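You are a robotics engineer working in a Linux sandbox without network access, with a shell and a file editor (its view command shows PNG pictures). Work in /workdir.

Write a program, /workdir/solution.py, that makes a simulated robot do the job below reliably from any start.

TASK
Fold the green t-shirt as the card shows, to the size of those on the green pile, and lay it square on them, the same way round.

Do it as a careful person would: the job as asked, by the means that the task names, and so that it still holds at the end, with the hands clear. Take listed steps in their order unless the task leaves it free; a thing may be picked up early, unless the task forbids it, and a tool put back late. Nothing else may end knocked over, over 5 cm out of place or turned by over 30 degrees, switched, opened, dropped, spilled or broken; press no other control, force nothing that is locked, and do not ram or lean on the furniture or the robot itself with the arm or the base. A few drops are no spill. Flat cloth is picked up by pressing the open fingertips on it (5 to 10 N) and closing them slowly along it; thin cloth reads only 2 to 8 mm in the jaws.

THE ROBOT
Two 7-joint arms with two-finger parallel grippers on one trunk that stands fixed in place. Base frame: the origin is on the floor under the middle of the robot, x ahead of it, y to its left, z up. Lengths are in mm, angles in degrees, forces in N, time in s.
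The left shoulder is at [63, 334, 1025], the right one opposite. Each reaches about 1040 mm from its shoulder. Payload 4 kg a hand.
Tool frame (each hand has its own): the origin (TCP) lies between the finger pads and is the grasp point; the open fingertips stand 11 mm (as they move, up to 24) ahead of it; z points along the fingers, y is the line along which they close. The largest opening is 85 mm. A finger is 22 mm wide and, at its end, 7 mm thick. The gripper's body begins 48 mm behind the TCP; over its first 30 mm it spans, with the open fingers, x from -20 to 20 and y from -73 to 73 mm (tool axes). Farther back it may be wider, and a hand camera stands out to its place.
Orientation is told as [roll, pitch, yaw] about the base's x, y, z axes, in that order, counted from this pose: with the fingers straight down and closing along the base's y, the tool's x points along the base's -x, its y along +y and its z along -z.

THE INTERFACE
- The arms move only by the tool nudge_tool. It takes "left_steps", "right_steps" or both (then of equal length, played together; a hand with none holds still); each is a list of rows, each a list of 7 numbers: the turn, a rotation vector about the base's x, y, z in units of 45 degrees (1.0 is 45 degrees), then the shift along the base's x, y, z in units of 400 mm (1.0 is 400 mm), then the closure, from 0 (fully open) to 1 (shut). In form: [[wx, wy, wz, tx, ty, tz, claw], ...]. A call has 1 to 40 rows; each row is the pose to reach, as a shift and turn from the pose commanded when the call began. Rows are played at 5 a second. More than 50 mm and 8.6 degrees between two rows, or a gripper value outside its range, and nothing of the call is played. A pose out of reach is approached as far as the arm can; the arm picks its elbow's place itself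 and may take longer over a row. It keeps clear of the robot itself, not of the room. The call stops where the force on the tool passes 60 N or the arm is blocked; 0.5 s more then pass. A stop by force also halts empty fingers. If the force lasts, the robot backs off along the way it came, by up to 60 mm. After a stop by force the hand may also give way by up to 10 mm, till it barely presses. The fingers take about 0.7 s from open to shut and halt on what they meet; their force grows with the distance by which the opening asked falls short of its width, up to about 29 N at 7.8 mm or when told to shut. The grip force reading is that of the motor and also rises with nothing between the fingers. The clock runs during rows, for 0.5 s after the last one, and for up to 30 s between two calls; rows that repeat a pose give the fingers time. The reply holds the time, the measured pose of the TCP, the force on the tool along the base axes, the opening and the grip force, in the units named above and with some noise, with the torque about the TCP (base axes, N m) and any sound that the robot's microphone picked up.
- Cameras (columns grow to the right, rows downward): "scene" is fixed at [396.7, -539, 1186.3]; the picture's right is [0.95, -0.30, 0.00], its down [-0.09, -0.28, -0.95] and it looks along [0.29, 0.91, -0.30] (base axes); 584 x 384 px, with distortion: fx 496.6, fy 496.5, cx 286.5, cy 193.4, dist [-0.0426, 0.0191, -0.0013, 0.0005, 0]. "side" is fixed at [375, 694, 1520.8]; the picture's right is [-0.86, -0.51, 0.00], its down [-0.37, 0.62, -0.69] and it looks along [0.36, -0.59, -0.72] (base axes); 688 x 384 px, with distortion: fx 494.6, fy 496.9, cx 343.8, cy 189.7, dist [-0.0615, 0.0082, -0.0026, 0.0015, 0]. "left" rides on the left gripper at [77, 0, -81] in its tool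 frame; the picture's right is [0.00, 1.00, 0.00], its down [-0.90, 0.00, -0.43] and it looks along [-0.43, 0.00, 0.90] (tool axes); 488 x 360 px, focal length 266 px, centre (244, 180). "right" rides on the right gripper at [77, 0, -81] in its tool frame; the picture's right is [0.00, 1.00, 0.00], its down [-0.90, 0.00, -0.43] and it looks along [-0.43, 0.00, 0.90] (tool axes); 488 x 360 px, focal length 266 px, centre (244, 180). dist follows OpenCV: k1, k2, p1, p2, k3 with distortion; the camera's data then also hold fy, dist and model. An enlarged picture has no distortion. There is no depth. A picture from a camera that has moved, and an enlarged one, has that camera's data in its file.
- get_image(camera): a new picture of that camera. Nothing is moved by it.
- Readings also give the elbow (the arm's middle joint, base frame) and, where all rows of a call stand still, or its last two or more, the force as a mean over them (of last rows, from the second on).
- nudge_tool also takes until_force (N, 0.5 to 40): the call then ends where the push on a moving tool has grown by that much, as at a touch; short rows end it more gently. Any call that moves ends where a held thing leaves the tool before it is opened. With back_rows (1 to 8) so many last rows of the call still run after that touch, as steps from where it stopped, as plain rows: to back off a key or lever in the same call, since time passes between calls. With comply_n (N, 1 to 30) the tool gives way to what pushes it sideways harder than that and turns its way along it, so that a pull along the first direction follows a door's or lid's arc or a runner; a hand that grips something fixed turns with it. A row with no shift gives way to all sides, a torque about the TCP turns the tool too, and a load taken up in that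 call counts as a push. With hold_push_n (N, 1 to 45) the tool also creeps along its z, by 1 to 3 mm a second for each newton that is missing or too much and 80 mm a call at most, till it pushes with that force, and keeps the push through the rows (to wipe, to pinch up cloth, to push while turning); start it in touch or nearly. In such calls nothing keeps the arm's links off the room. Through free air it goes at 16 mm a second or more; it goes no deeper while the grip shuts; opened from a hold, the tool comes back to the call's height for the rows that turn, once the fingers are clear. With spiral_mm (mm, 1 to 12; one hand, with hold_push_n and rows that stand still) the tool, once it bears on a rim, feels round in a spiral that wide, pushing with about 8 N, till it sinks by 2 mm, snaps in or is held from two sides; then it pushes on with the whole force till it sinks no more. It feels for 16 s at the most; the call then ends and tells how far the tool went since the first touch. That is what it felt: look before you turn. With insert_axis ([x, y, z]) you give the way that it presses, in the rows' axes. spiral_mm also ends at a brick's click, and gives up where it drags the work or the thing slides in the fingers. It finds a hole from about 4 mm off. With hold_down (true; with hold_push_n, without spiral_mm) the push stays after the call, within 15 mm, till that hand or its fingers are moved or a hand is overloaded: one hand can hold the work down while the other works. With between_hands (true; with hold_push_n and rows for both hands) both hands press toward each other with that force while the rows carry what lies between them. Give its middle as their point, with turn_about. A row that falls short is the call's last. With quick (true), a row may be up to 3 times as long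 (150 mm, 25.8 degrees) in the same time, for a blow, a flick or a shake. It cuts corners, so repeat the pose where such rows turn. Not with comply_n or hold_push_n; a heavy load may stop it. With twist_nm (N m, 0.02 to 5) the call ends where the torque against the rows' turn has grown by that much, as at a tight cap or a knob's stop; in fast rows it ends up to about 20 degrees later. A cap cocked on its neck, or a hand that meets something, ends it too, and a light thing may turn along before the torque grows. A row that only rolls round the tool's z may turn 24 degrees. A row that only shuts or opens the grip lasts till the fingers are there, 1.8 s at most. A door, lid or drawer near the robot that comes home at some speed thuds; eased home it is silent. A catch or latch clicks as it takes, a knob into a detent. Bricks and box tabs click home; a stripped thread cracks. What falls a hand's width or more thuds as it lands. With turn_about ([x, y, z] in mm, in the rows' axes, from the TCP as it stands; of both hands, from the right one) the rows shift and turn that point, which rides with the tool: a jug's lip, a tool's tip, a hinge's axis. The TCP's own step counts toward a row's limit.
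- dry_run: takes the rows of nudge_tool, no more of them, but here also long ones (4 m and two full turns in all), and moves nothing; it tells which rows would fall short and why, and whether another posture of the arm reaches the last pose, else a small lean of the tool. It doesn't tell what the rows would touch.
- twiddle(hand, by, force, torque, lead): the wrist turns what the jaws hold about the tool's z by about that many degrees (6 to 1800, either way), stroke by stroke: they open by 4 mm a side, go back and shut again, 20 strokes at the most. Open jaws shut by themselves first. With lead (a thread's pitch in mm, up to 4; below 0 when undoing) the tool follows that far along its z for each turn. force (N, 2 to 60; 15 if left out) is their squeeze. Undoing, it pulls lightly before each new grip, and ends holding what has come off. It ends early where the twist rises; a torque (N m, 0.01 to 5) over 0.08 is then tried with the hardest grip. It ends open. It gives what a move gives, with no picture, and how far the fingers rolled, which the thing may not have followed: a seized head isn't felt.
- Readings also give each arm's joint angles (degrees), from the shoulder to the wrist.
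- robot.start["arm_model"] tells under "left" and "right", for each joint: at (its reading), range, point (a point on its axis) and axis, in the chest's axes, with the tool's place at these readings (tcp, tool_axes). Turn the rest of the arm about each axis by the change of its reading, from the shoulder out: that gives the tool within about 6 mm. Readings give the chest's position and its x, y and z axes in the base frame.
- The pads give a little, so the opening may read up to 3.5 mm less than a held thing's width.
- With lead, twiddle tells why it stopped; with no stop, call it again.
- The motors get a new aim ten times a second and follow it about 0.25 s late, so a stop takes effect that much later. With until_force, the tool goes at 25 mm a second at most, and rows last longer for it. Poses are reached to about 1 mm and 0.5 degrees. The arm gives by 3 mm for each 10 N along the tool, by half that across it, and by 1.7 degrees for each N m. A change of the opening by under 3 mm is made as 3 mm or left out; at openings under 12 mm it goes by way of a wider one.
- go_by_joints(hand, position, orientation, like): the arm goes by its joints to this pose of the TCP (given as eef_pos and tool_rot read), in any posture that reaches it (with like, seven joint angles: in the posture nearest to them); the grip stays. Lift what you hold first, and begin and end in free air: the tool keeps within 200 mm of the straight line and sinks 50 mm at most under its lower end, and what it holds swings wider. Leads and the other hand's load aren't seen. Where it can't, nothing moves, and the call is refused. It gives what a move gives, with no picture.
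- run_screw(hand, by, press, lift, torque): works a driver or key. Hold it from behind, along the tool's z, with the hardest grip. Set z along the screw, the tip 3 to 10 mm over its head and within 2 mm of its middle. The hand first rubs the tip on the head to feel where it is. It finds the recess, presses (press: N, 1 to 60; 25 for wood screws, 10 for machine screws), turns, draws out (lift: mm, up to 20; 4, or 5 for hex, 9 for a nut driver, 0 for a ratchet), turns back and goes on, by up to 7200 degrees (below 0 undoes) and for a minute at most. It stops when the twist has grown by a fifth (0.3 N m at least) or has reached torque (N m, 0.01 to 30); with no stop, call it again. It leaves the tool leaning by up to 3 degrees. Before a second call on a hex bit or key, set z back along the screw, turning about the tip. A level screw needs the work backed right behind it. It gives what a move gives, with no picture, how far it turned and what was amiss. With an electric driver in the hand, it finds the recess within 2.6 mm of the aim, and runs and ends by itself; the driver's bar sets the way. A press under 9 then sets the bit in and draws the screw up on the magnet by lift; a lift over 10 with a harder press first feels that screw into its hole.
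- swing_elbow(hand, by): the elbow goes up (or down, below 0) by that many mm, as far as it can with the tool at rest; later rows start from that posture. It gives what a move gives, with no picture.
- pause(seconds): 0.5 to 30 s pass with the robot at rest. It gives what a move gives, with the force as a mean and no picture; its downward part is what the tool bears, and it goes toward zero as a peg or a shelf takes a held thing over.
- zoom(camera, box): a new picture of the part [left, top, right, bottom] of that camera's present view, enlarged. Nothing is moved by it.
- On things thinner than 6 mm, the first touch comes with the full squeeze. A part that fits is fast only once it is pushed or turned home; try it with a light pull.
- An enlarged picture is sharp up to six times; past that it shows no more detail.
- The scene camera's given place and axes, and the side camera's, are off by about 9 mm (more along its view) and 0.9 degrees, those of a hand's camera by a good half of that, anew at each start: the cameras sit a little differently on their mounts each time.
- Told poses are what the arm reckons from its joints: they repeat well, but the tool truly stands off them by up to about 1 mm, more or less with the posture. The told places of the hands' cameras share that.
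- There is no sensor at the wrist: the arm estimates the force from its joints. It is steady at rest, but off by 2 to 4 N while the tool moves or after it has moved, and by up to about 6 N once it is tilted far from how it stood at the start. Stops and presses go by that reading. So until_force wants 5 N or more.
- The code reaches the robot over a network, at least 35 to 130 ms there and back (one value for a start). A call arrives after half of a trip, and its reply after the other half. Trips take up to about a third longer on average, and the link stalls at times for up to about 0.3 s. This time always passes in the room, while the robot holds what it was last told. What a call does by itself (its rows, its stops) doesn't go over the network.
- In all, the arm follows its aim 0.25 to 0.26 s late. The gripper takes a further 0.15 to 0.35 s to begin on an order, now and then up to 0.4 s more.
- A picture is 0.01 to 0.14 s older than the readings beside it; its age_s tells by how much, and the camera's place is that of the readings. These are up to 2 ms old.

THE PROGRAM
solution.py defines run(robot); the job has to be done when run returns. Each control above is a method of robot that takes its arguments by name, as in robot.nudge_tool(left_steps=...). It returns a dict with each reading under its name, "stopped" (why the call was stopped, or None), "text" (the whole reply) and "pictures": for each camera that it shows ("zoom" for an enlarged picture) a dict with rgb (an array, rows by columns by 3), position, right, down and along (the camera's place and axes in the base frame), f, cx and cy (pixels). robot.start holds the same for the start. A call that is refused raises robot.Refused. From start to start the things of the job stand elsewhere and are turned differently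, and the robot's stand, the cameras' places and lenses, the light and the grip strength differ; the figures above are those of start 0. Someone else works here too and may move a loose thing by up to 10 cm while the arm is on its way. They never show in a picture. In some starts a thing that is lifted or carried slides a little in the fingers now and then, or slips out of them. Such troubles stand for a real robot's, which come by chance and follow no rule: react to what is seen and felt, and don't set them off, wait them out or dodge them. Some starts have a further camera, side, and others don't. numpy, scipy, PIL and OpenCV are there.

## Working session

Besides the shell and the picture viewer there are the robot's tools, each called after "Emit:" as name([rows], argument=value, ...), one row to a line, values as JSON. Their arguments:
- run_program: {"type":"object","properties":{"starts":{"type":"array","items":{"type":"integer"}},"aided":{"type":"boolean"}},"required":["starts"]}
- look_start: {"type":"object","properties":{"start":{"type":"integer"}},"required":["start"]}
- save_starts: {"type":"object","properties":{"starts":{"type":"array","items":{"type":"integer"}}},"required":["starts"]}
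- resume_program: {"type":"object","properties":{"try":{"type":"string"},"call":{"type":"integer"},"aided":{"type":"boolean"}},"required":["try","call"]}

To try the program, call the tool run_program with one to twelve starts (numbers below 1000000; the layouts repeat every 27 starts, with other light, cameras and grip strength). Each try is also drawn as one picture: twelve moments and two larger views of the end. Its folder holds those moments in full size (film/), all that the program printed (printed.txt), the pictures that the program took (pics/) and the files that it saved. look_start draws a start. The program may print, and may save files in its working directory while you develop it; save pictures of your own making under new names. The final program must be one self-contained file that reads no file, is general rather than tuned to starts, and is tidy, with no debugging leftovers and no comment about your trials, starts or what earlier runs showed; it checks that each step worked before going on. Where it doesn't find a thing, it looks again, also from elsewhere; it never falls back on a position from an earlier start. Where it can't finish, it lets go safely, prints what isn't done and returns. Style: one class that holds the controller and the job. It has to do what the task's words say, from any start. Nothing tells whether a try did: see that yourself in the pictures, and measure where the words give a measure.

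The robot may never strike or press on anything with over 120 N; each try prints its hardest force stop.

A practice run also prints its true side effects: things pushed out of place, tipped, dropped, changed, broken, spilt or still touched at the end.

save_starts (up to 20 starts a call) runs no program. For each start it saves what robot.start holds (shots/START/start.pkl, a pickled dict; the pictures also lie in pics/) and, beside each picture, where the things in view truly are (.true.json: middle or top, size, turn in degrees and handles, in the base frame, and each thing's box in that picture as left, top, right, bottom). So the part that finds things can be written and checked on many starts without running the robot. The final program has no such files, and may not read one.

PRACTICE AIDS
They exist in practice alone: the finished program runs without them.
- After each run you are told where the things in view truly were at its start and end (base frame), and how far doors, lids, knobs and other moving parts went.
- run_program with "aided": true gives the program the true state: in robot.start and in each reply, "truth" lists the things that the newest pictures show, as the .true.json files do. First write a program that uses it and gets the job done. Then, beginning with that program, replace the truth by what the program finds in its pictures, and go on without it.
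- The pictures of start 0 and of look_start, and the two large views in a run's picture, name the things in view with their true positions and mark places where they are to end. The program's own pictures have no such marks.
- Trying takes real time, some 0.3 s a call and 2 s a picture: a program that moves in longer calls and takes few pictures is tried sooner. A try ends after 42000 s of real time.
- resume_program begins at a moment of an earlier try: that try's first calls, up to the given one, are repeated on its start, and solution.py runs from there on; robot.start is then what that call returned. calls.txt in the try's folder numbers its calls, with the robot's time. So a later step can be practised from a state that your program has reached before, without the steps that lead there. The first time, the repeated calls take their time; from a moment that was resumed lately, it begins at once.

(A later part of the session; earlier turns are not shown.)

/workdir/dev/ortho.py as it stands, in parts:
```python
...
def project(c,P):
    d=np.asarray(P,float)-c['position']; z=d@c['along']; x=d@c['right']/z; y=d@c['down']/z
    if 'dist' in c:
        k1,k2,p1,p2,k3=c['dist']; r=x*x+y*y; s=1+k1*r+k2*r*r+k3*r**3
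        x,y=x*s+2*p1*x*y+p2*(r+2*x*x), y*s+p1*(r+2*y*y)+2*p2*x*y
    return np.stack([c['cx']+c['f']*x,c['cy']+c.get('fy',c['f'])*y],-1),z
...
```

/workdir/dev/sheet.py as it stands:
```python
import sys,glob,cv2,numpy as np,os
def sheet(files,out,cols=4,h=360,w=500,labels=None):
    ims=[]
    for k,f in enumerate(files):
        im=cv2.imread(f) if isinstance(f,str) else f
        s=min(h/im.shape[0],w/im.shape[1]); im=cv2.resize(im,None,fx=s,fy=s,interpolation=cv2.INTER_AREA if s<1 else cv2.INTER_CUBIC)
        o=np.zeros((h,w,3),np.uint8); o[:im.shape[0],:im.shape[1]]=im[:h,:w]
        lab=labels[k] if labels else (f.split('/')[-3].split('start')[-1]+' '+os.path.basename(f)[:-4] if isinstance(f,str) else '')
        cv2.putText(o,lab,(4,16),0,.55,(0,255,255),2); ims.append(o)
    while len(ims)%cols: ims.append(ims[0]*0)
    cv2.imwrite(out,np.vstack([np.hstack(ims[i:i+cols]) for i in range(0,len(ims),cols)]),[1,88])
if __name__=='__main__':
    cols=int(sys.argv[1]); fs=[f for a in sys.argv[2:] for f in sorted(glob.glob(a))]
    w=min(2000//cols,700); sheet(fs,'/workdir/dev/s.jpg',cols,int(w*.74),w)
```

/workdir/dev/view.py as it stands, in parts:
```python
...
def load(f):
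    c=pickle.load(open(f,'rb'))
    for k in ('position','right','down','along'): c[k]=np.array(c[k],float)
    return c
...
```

View /workdir/dev/s.jpg

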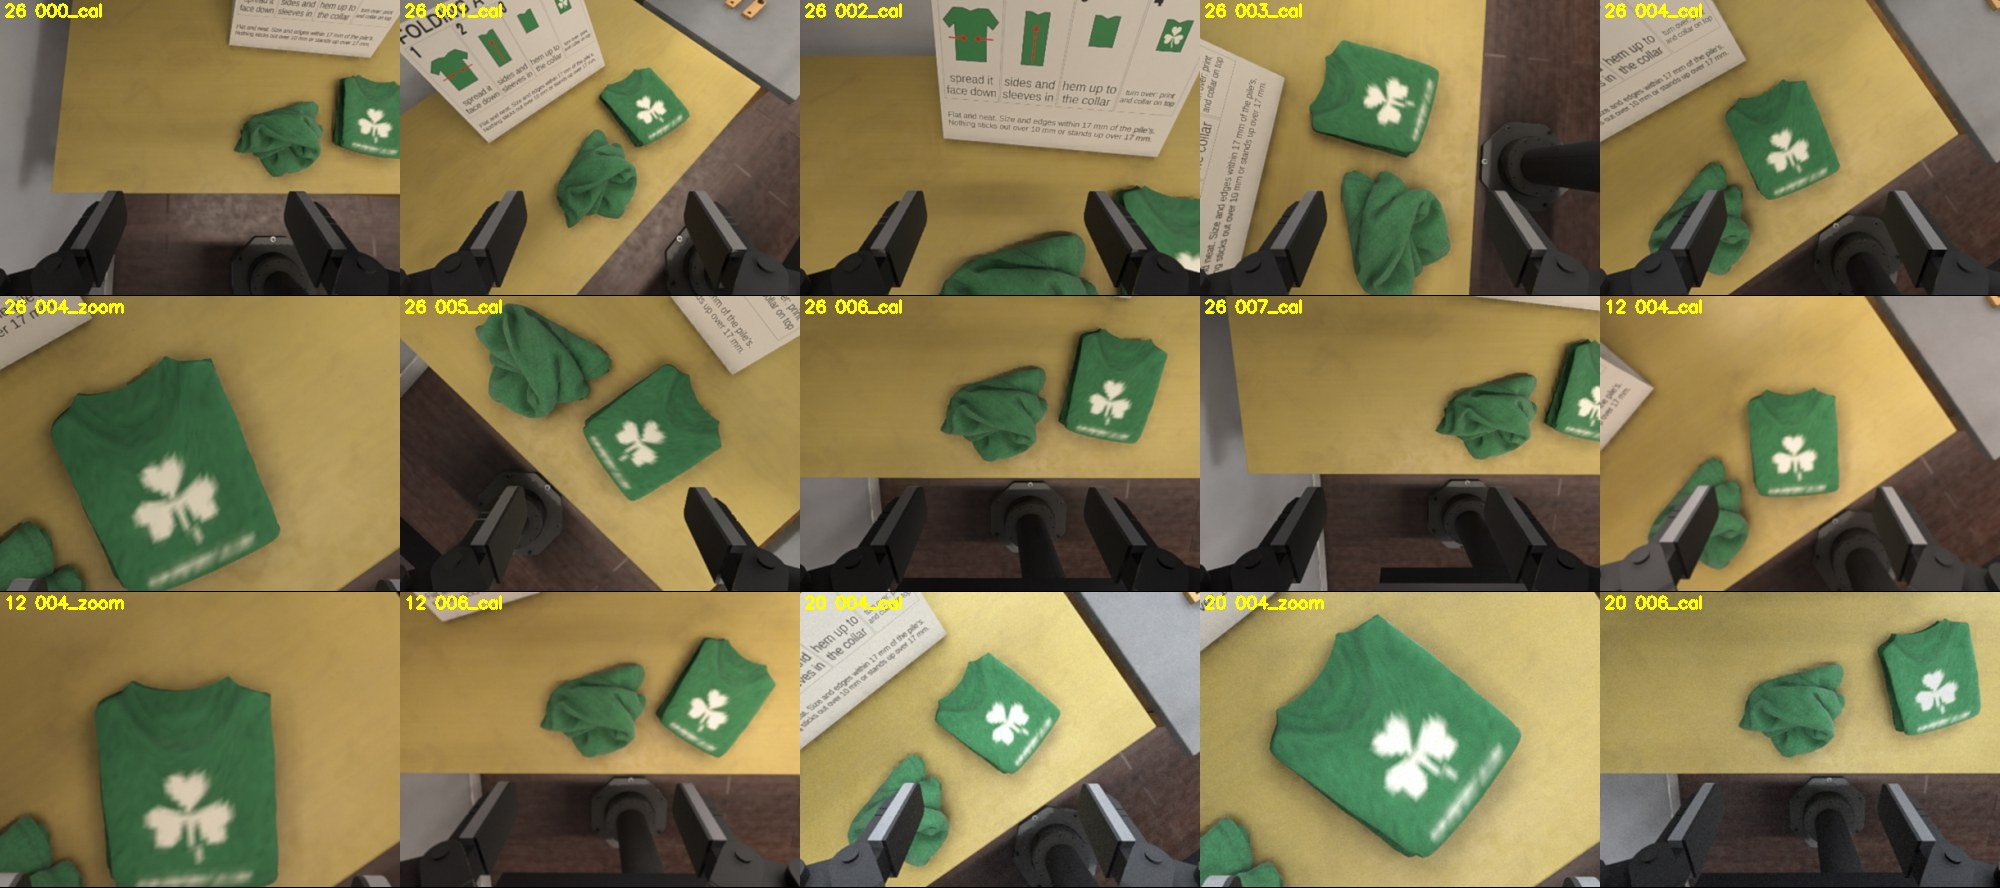

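```bash
cd /workdir; cat > dev/cal.py <<'EOF'
import sys,time; sys.path.insert(0,'/workdir/dev')
from view import *
from scipy.optimize import least_squares
from scipy.spatial.transform import Rotation
def axes(p): return np.array([p['right'],p['down'],p['along']]).T
def calibrate(pics):
    sift=cv2.SIFT_create(500,contrastThreshold=.02); found=[]
    for p in pics:
        grey=cv2.cvtColor(np.ascontiguousarray(p['rgb']),cv2.COLOR_RGB2GRAY); mask=np.full(grey.shape,255,np.uint8); mask[int(.62*len(mask)):]=0
        k,d=sift.detectAndCompute(grey,mask)
        found.append((np.array([[(q.pt[0]+.25-p['cx'])/p['f'],(q.pt[1]+.25-p['cy'])/p['f'],1] for q in k]),d))
    I,J,A,B=[],[],[],[]
    for i in range(len(pics)):
        for j in range(i):
            for m,n in cv2.BFMatcher().knnMatch(found[i][1],found[j][1],k=2):
                if m.distance<.75*n.distance: I.append(i);J.append(j);A.append(found[i][0][m.queryIdx]);B.append(found[j][0][m.trainIdx])
    I,J,A,B=map(np.array,(I,J,A,B)); R=np.array([axes(p) for p in pics]); C=np.array([p['position'] for p in pics])
    def meet(x):
        Q=R@Rotation.from_rotvec(x[:3],degrees=True).as_matrix(); O=C+R@x[3:]
        a=np.einsum('nij,nj->ni',Q[I],A); b=np.einsum('nij,nj->ni',Q[J],B); d=O[J]-O[I]; n=np.cross(a,b); nn=(n*n).sum(1)
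        s=(np.cross(d,b)*n).sum(1)/nn; t=(np.cross(d,a)*n).sum(1)/nn
        return (d*n).sum(1)/np.sqrt(nn)*266/np.hypot(s,t),np.minimum(s,t),(O[I]+s[:,None]*a+O[J]+t[:,None]*b)/2
    x=np.zeros(6)
    for lim in(10,2,1):
        e,s,_=meet(x); keep=(abs(e)<lim)&(s>150)&(s<1600)
        r=least_squares(lambda x:np.r_[meet(x)[0][keep],x/[2,2,2,20,20,20]],x,loss='soft_l1',f_scale=.3); x=r.x
    e,s,X=meet(x); sd=np.sqrt(np.diag(np.linalg.inv(r.jac.T@r.jac)))*e[keep].std()
    return x,X[keep],e[keep].std(),sd
def fix(p,x):
    q=dict(p); R=axes(p); Q=R@Rotation.from_rotvec(x[:3],degrees=True).as_matrix(); q['position']=p['position']+R@x[3:]; q['right'],q['down'],q['along']=Q.T; return q
def clover(p,t):
    c=t['centre']; xs=np.arange(-130,130.); X,Y=np.meshgrid(xs,xs); a=np.radians(t['yaw']); 
    P=np.stack([c[0]+X*np.cos(a)-Y*np.sin(a),c[1]+X*np.sin(a)+Y*np.cos(a),0*X+781],-1); uv,_=project(p,P)
    im=cv2.remap(np.ascontiguousarray(p['rgb']),uv[...,0].astype('f4')-.5,uv[...,1].astype('f4')-.5,cv2.INTER_LINEAR).astype(float)
    m=(abs(X)<70)&(abs(Y+20)<62); r=im[...,0]; w=(r>(np.percentile(r[m],20)+np.percentile(r[m],95))/2)&m
    return np.array([X[w].mean(),Y[w].mean()]).round(1),im
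if __name__=='__main__':
  np.set_printoptions(suppress=True,linewidth=200)
  for k in(1,12,15,16,20,26):
    pics=[load(f) for f in sorted(glob.glob(f'runs/010_start{k}/my/*cal.pkl'))]; t=[q for q in pics[4]['truth'] if q['centre'][2]==771][0]
    for sel in([0,1,2,3,4,5,6],[0,1,3,4,5,6],[1,3,4,5,6]):
        t0=time.time(); x,X,e,sd=calibrate([pics[i] for i in sel]); near=np.hypot(*(X[:,:2]-t['centre'][:2]).T)<90
        print(k,x.round(2),len(X),round(e,2),sd.round(2),'z',np.median(X[near,2]).round(1),round(time.time()-t0,1),[clover(fix(pics[i],x),t)[0].tolist() for i in(1,4,6)])
EOF
python3 dev/cal.py
```

```text
1 [ 0.04 -0.06  0.25  0.06  6.46 12.54] 529 0.28 [0.03 0.02 0.01 0.15 0.25 0.3 ] z 773.3 0.4 [[-7.5, -29.7], [-3.4, -28.9], [-7.0, -28.7]]
1 [-0.11 -0.08  0.19  0.13  5.32 12.31] 430 0.27 [0.05 0.02 0.02 0.18 0.47 0.46] z 773.3 0.3 [[-7.7, -29.8], [-3.4, -28.9], [-7.1, -28.5]]
1 [-0.13 -0.08  0.2   0.1   5.12 11.75] 301 0.28 [0.06 0.03 0.03 0.23 0.54 0.61] z 773.2 0.2 [[-7.7, -29.9], [-3.5, -29.0], [-6.8, -28.4]]
12 [ 0.07 -0.3  -0.44  2.9  -1.15 -2.13] 455 0.27 [0.03 0.02 0.02 0.17 0.26 0.29] z 774.1 0.3 [[-2.4, -31.7], [0.1, -28.9], [-2.4, -30.5]]
12 [ 0.19 -0.31 -0.38  2.99 -0.28 -2.33] 347 0.28 [0.06 0.03 0.03 0.26 0.48 0.56] z 774.4 0.2 [[-2.1, -31.4], [0.1, -28.8], [-2.2, -30.5]]
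12 [ 0.22 -0.38 -0.35  3.51  0.01 -2.9 ] 221 0.28 [0.08 0.04 0.04 0.33 0.67 0.8 ] z 775.3 0.2 [[-2.2, -31.5], [0.0, -28.8], [-1.9, -30.5]]
15 [-0.19  0.    0.   -5.93  0.15 -7.89] 575 0.26 [0.03 0.02 0.01 0.14 0.25 0.28] z 774.2 0.4 [[-3.7, -32.0], [-0.7, -29.7], [-3.6, -30.7]]
15 [-0.16 -0.02  0.   -5.77  0.42 -8.25] 496 0.27 [0.05 0.03 0.02 0.22 0.46 0.47] z 774.3 0.3 [[-3.6, -31.9], [-0.7, -29.8], [-3.5, -30.6]]
15 [-0.14 -0.06  0.01 -5.45  0.61 -8.69] 337 0.28 [0.08 0.04 0.03 0.29 0.7  0.7 ] z 774.9 0.3 [[-3.6, -31.7], [-0.8, -29.8], [-3.4, -30.5]]
16 [ 0.09 -0.18 -0.1   4.05 -7.32  3.69] 393 0.29 [0.03 0.02 0.02 0.23 0.33 0.35] z 774.9 0.4 [[-4.9, -29.4], [-1.7, -30.0], [-3.8, -28.5]]
16 [ 0.02 -0.15 -0.12  3.87 -7.91  4.42] 298 0.32 [0.07 0.03 0.03 0.31 0.6  0.76] z 774.4 0.3 [[-5.3, -29.2], [-1.6, -29.9], [-4.2, -28.3]]
16 [ 0.03 -0.18 -0.11  4.16 -7.82  4.46] 220 0.34 [0.08 0.05 0.04 0.43 0.7  0.98] z 773.9 0.3 [[-5.4, -29.2], [-1.6, -30.0], [-4.4, -28.3]]
20 [ 0.09  0.21 -0.2  -0.95 -0.95 -1.49] 540 0.3 [0.03 0.02 0.02 0.19 0.29 0.29] z 775.3 0.4 [[-4.5, -29.3], [-1.0, -28.8], [-3.3, -28.2]]
20 [ 0.02  0.24 -0.23 -1.18 -1.51 -0.41] 437 0.29 [0.05 0.02 0.02 0.21 0.48 0.47] z 774.5 0.4 [[-5.0, -29.1], [-1.0, -28.8], [-4.0, -28.1]]
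20 [ 0.    0.24 -0.26 -1.23 -1.72  0.21] 347 0.28 [0.06 0.02 0.03 0.24 0.52 0.56] z 773.6 0.3 [[-5.2, -29.0], [-1.1, -28.8], [-4.4, -28.0]]
26 [ 0.1   0.11 -0.1  -3.58 -0.42  0.25] 675 0.26 [0.02 0.01 0.01 0.12 0.2  0.21] z 775.1 0.3 [[-3.4, -30.4], [-0.4, -28.7], [-2.8, -29.3]]
26 [ 0.04  0.14 -0.11 -3.8  -0.93  1.  ] 554 0.26 [0.04 0.02 0.01 0.15 0.34 0.36] z 774.4 0.3 [[-3.6, -30.4], [-0.3, -28.6], [-3.2, -29.4]]
26 [ 0.08  0.13 -0.06 -3.73 -0.62  0.11] 396 0.24 [0.04 0.02 0.02 0.16 0.36 0.41] z 775.1 0.3 [[-3.4, -30.5], [-0.4, -28.6], [-2.7, -29.4]]
```

```bash
cd /workdir; python3 - <<'EOF'
import sys; sys.path.insert(0,'dev')
from cal import *
ims=[];labs=[];ims2=[]
for k in(1,12,15,20):
    pics=[load(f) for f in sorted(glob.glob(f'runs/010_start{k}/my/*cal.pkl'))]; t=[q for q in pics[4]['truth'] if q['centre'][2]==771][0]
    x=calibrate(pics[:7])[0]; p=fix(load(f'runs/010_start{k}/my/004_zoom.pkl'),x) if 0 else fix(pics[4],x)
    c=t['centre']; xs=np.arange(-150,150.,.6); X,Y=np.meshgrid(xs,-xs); a=np.radians(t['yaw'])
    P=np.stack([c[0]+X*np.cos(a)-Y*np.sin(a),c[1]+X*np.sin(a)+Y*np.cos(a),0*X+770],-1); uv,_=project(p,P)
    im=cv2.remap(np.ascontiguousarray(p['rgb'][...,::-1]),uv[...,0].astype('f4')-.5,uv[...,1].astype('f4')-.5,cv2.INTER_CUBIC)
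    cv2.rectangle(im,(int((150-94.5)/.6),int((150-114.5)/.6)),(int((150+94.5)/.6),int((150+114.5)/.6)),(0,0,255),1); ims.append(im)
    im=top(fix(pics[6],x),500,800,20,320,.6); cv2.circle(im,(int((320-95)/.6),int((800-738)/.6)),4,(0,0,255),-1); ims2.append(im)
sheet(ims+ims2,'dev/s.jpg',4,500,500)
EOF
```

```text
(no output)
```

View /workdir/dev/s.jpg

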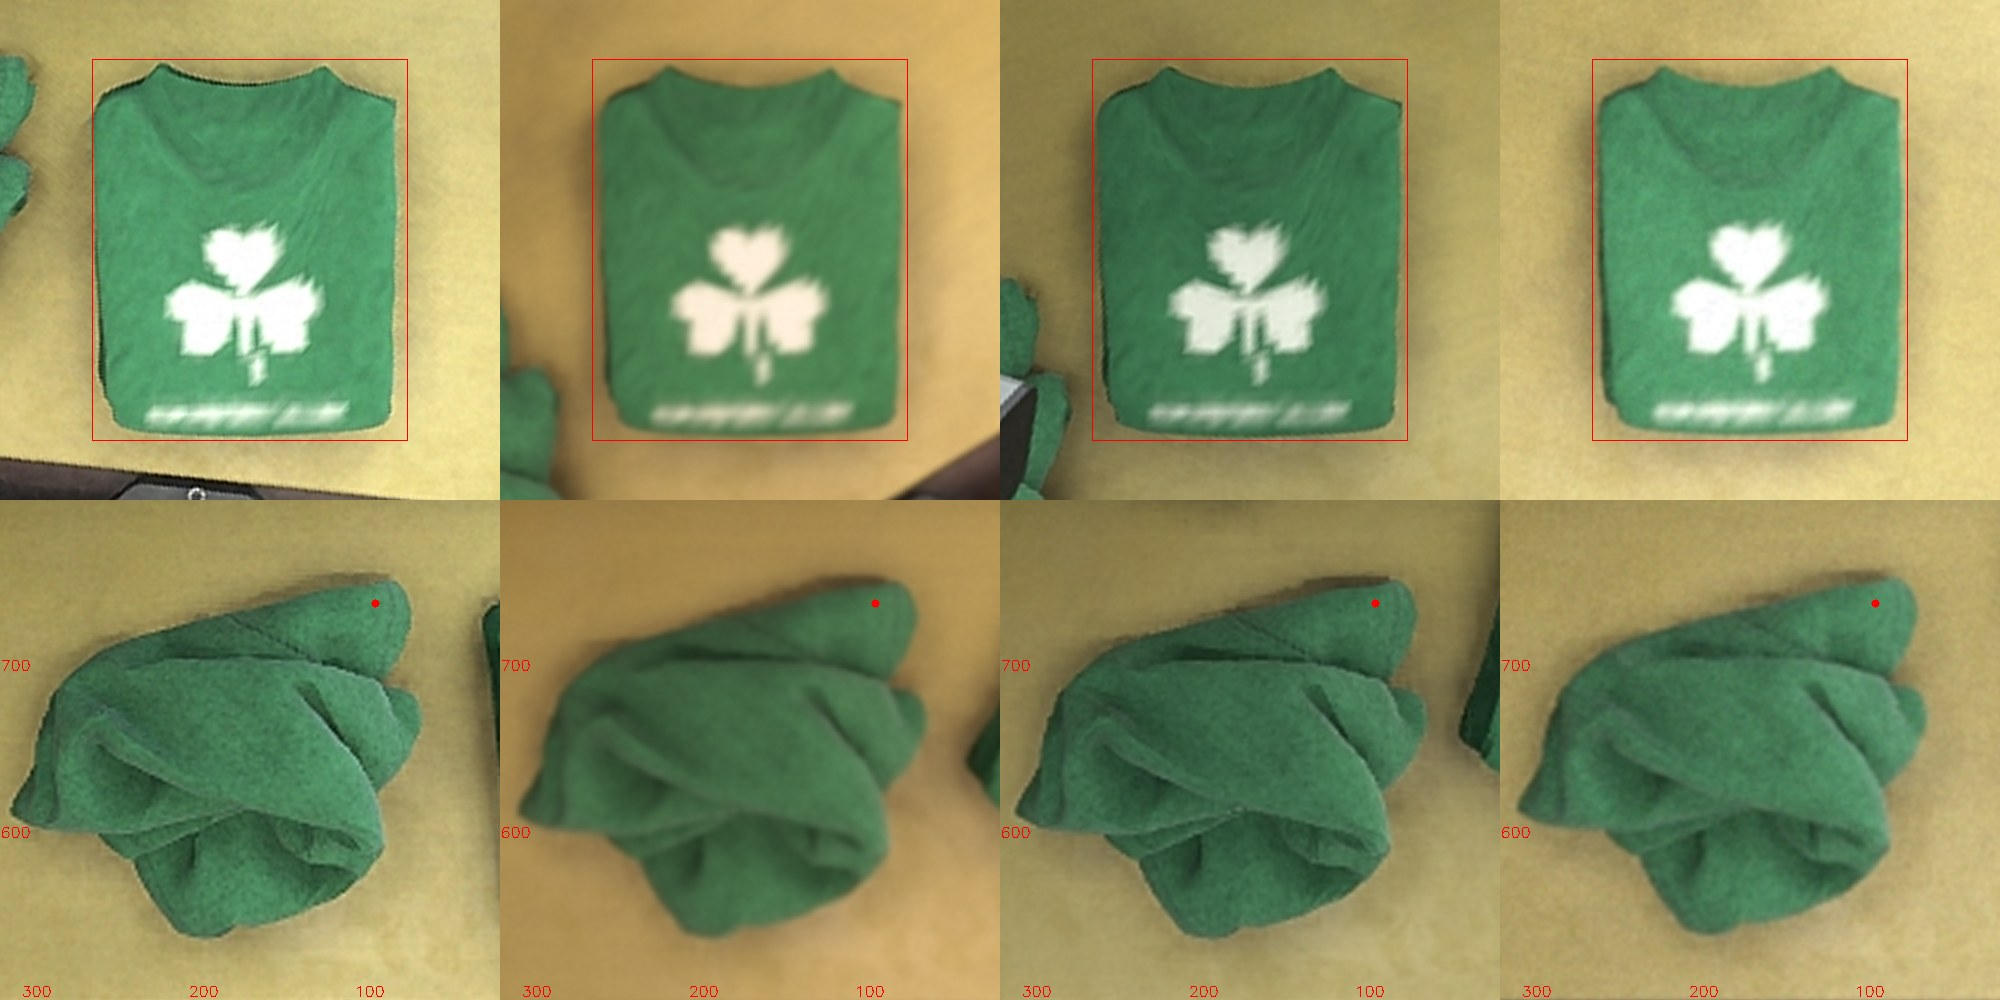

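```bash
cd /workdir; python3 - <<'EOF'
import sys; sys.path.insert(0,'dev')
from view import *
import pickle
for k in range(0,27,2):
    s=pickle.load(open(f'shots/{k}/start.pkl','rb')); print(k,s['chest position'],s['chest axes'][0],end=' | ')
print(); print([k for k in s if k!='pictures']); print(s['arm_model']['left'][0] if isinstance(s['arm_model']['left'],list) else {k:(v if k!='joints' else v[:2]) for k,v in s['arm_model']['left'].items()})
for f in glob.glob('runs/010_start*/my/006_cal.pkl')+glob.glob('runs/009_start*/my/*g1_all.pkl'):
    c=load(f); im=c['rgb'][:200].reshape(-1,3).astype(float); g=im[:,1]>1.35*im[:,0]; y=(im[:,2]<.72*im[:,1])&~g
    print(f.split('/')[1][9:],np.median(im[g],0),np.median(im[y],0),end=' ; ')
EOF
grep -h -m1 "get_image" runs/010_start1/calls.txt | cut -c1-200
```

```text
0 [0.1, 0.1, 1024.8] [1.0, 0.0, 0.0] | 2 [0.0, 0.1, 1025.1] [1.0, 0.0, 0.0] | 4 [0.1, -0.0, 1024.9] [1.0, 0.0, 0.0] | 6 [0.1, 0.2, 1024.9] [1.0, 0.0, 0.0] | 8 [0.1, 0.0, 1024.8] [1.0, 0.0, 0.0] | 10 [-0.1, -0.2, 1024.9] [1.0, 0.0, 0.0] | 12 [0.0, -0.1, 1024.8] [1.0, 0.0004, 0.0] | 14 [0.0, 0.1, 1024.9] [1.0, 0.0, 0.0] | 16 [0.1, -0.1, 1024.9] [1.0, 0.0004, 0.0] | 18 [-0.0, -0.1, 1024.6] [1.0, 0.0004, 0.0] | 20 [-0.0, 0.1, 1024.7] [1.0, 0.0, 0.0] | 22 [-0.0, 0.0, 1024.8] [1.0, 0.0004, 0.0] | 24 [0.0, 0.0, 1024.8] [1.0, 0.0004, 0.0] | 26 [-0.1, -0.1, 1024.9] [1.0, 0.0, 0.0] | 
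['stopped', 'text', 'time', 'left_eef_pos', 'left_tool_rot', 'left_ft_force', 'left_torque', 'left_opening', 'left_gripper_force', 'left_joint angles', 'left_elbow', 'right_eef_pos', 'right_tool_rot', 'right_ft_force', 'right_torque', 'right_opening', 'right_gripper_force', 'right_joint angles', 'right_elbow', 'chest position', 'chest axes', 'arm_model']
{'at': [31.62, 24.34, 54.39, 90.7, -20.26, 75.45, -154.47], 'range': [[-175.0, 175.0], [-126.0, 126.0], [-175.0, 175.0], [2.0, 145.0], [-175.0, 175.0], [-117.0, 117.0], [-175.0, 175.0]], 'point': [[60.0, 330.0, -128.4], [62.8, 334.6, 0.0], [140.0, 294.5, 191.7], [215.9, 243.4, 381.2], [400.1, 324.7, 326.7], [492.7, 368.7, 300.1], [492.8, 368.5, 132.7]], 'axis': [[0.0, 0.0, -1.0], [0.5243, 0.8516, 0.0], [0.351, -0.2161, 0.9111], [-0.3255, 0.8842, 0.3351], [0.8736, 0.4168, -0.2512], [-0.4306, 0.9025, -0.0001], [0.0001, -0.0001, -1.0]], 'slides': [False, False, False, False, False, False, False], 'tcp': [492.8, 368.5, -9.4], 'tool_axes': [[-1.0, 0.0004, -0.0001], [0.0004, 1.0, -0.0001], [0.0001, -0.0001, -1.0]]}
16 [45. 81. 55.] [114. 100.  58.] ; 26 [59. 99. 63.] [145. 122.  67.] ; 15 [ 60. 109.  75.] [142. 129.  76.] ; 20 [ 73. 129.  90.] [170. 153.  93.] ; 12 [ 72. 115.  75.] [165. 135.  75.] ; 1 [ 74. 135.  93.] [165. 151.  90.] ; 23 [ 74. 125.  84.] [155. 138.  77.] ; 26 [ 68. 108.  71.] [147. 122.  67.] ; 13 [57. 95. 63.] [148. 127.  71.] ; 24 [ 63. 100.  66.] [151. 123.  67.] ; 5 [49. 89. 61.] [122. 112.  65.] ; 16 [54. 93. 65.] [127. 112.  65.] ; 20 [ 65. 111.  79.] [156. 139.  83.] ; 10 [58. 96. 65.] [135. 116.  66.] ; 6 [57. 97. 66.] [144. 127.  73.] ; 14 [57. 93. 59.] [154. 129.  69.] ; 22 [ 58. 103.  73.] [145. 133.  79.] ; 25 [54. 91. 63.] [144. 125.  73.] ; 5 22.3 s get_image
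```

```bash
cd /workdir; ls -la . dev runs | head -120
```

```text
.:
total 36
drwxr-xr-x  7 agent agent 4096 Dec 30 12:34 .
drwxr-xr-x 22 root  root  4096 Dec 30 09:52 ..
drwxr-xr-x  3 agent agent 4096 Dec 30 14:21 dev
drwxr-xr-x  2 agent agent 4096 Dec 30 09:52 pics
drwxr-xr-x 38 agent agent 4096 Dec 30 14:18 runs
drwxr-xr-x 29 agent agent 4096 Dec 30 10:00 shots
-rw-r--r--  1 agent agent  865 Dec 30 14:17 solution.py
drwxr-xr-x  3 agent agent 4096 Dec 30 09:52 start0

dev:
total 6040
drwxr-xr-x 3 agent agent   4096 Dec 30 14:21 .
drwxr-xr-x 7 agent agent   4096 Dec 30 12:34 ..
drwxr-xr-x 2 agent agent   4096 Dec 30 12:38 __pycache__
-rw-r--r-- 1 agent agent   3053 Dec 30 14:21 cal.py
-rw-r--r-- 1 agent agent   6337 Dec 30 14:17 exp3.py
-rw-r--r-- 1 agent agent   2079 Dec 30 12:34 fake.py
-rw-r--r-- 1 agent agent   1911 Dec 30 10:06 kin.py
-rw-r--r-- 1 agent agent   6461 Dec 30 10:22 lib.py
-rw-r--r-- 1 agent agent   3619 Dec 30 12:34 lib2.py
-rw-r--r-- 1 agent agent 697032 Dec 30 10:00 m0.jpg
-rw-r--r-- 1 agent agent 691122 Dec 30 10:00 m12.jpg
-rw-r--r-- 1 agent agent 685555 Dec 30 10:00 m16.jpg
-rw-r--r-- 1 agent agent 727324 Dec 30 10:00 m20.jpg
-rw-r--r-- 1 agent agent 546861 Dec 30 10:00 m24.jpg
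-rw-r--r-- 1 agent agent 741842 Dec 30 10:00 m4.jpg
-rw-r--r-- 1 agent agent 666520 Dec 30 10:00 m8.jpg
-rw-r--r-- 1 agent agent   1161 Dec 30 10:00 mont.py
-rw-r--r-- 1 agent agent 972907 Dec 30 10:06 o.jpg
-rw-r--r-- 1 agent agent   1283 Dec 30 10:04 ortho.py
-rw-r--r-- 1 agent agent    971 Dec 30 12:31 par.txt
-rw-r--r-- 1 agent agent 221095 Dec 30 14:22 s.jpg
-rw-r--r-- 1 agent agent    929 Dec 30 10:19 sheet.py
-rw-r--r-- 1 agent agent   1259 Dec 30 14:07 view.py
-rw-r--r-- 1 agent agent 148794 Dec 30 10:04 z.jpg

runs:
total 152
drwxr-xr-x 38 agent agent 4096 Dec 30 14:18 .
drwxr-xr-x  7 agent agent 4096 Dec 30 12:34 ..
drwxr-xr-x  3 agent agent 4096 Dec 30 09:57 002_start1
drwxr-xr-x  4 agent agent 4096 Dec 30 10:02 004_start0
drwxr-xr-x  4 agent agent 4096 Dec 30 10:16 005_start0
drwxr-xr-x  4 agent agent 4096 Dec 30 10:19 005_start12
drwxr-xr-x  4 agent agent 4096 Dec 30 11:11 006_start0
drwxr-xr-x  4 agent agent 4096 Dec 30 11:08 006_start1
drwxr-xr-x  4 agent agent 4096 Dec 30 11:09 006_start10
drwxr-xr-x  4 agent agent 4096 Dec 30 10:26 006_start11
drwxr-xr-x  4 agent agent 4096 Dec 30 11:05 006_start2
drwxr-xr-x  4 agent agent 4096 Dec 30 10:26 006_start3
drwxr-xr-x  4 agent agent 4096 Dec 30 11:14 006_start4
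drwxr-xr-x  4 agent agent 4096 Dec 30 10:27 006_start5
drwxr-xr-x  4 agent agent 4096 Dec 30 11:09 006_start6
drwxr-xr-x  4 agent agent 4096 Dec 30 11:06 006_start7
drwxr-xr-x  4 agent agent 4096 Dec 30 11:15 006_start8
drwxr-xr-x  4 agent agent 4096 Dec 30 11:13 006_start9
drwxr-xr-x  3 agent agent 4096 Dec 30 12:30 007_start3
drwxr-xr-x  3 agent agent 4096 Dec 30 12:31 008_start11
drwxr-xr-x  5 agent agent 4096 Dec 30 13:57 009_start10
drwxr-xr-x  5 agent agent 4096 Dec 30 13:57 009_start13
drwxr-xr-x  5 agent agent 4096 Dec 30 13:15 009_start14
drwxr-xr-x  5 agent agent 4096 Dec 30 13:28 009_start16
drwxr-xr-x  5 agent agent 4096 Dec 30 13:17 009_start20
drwxr-xr-x  5 agent agent 4096 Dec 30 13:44 009_start22
drwxr-xr-x  5 agent agent 4096 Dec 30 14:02 009_start23
drwxr-xr-x  5 agent agent 4096 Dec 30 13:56 009_start24
drwxr-xr-x  5 agent agent 4096 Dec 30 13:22 009_start25
drwxr-xr-x  5 agent agent 4096 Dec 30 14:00 009_start26
drwxr-xr-x  5 agent agent 4096 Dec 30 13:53 009_start5
drwxr-xr-x  5 agent agent 4096 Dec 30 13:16 009_start6
drwxr-xr-x  5 agent agent 4096 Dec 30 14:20 010_start1
drwxr-xr-x  5 agent agent 4096 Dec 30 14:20 010_start12
drwxr-xr-x  5 agent agent 4096 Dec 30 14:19 010_start15
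drwxr-xr-x  5 agent agent 4096 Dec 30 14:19 010_start16
drwxr-xr-x  5 agent agent 4096 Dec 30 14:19 010_start20
drwxr-xr-x  5 agent agent 4096 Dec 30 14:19 010_start26
```

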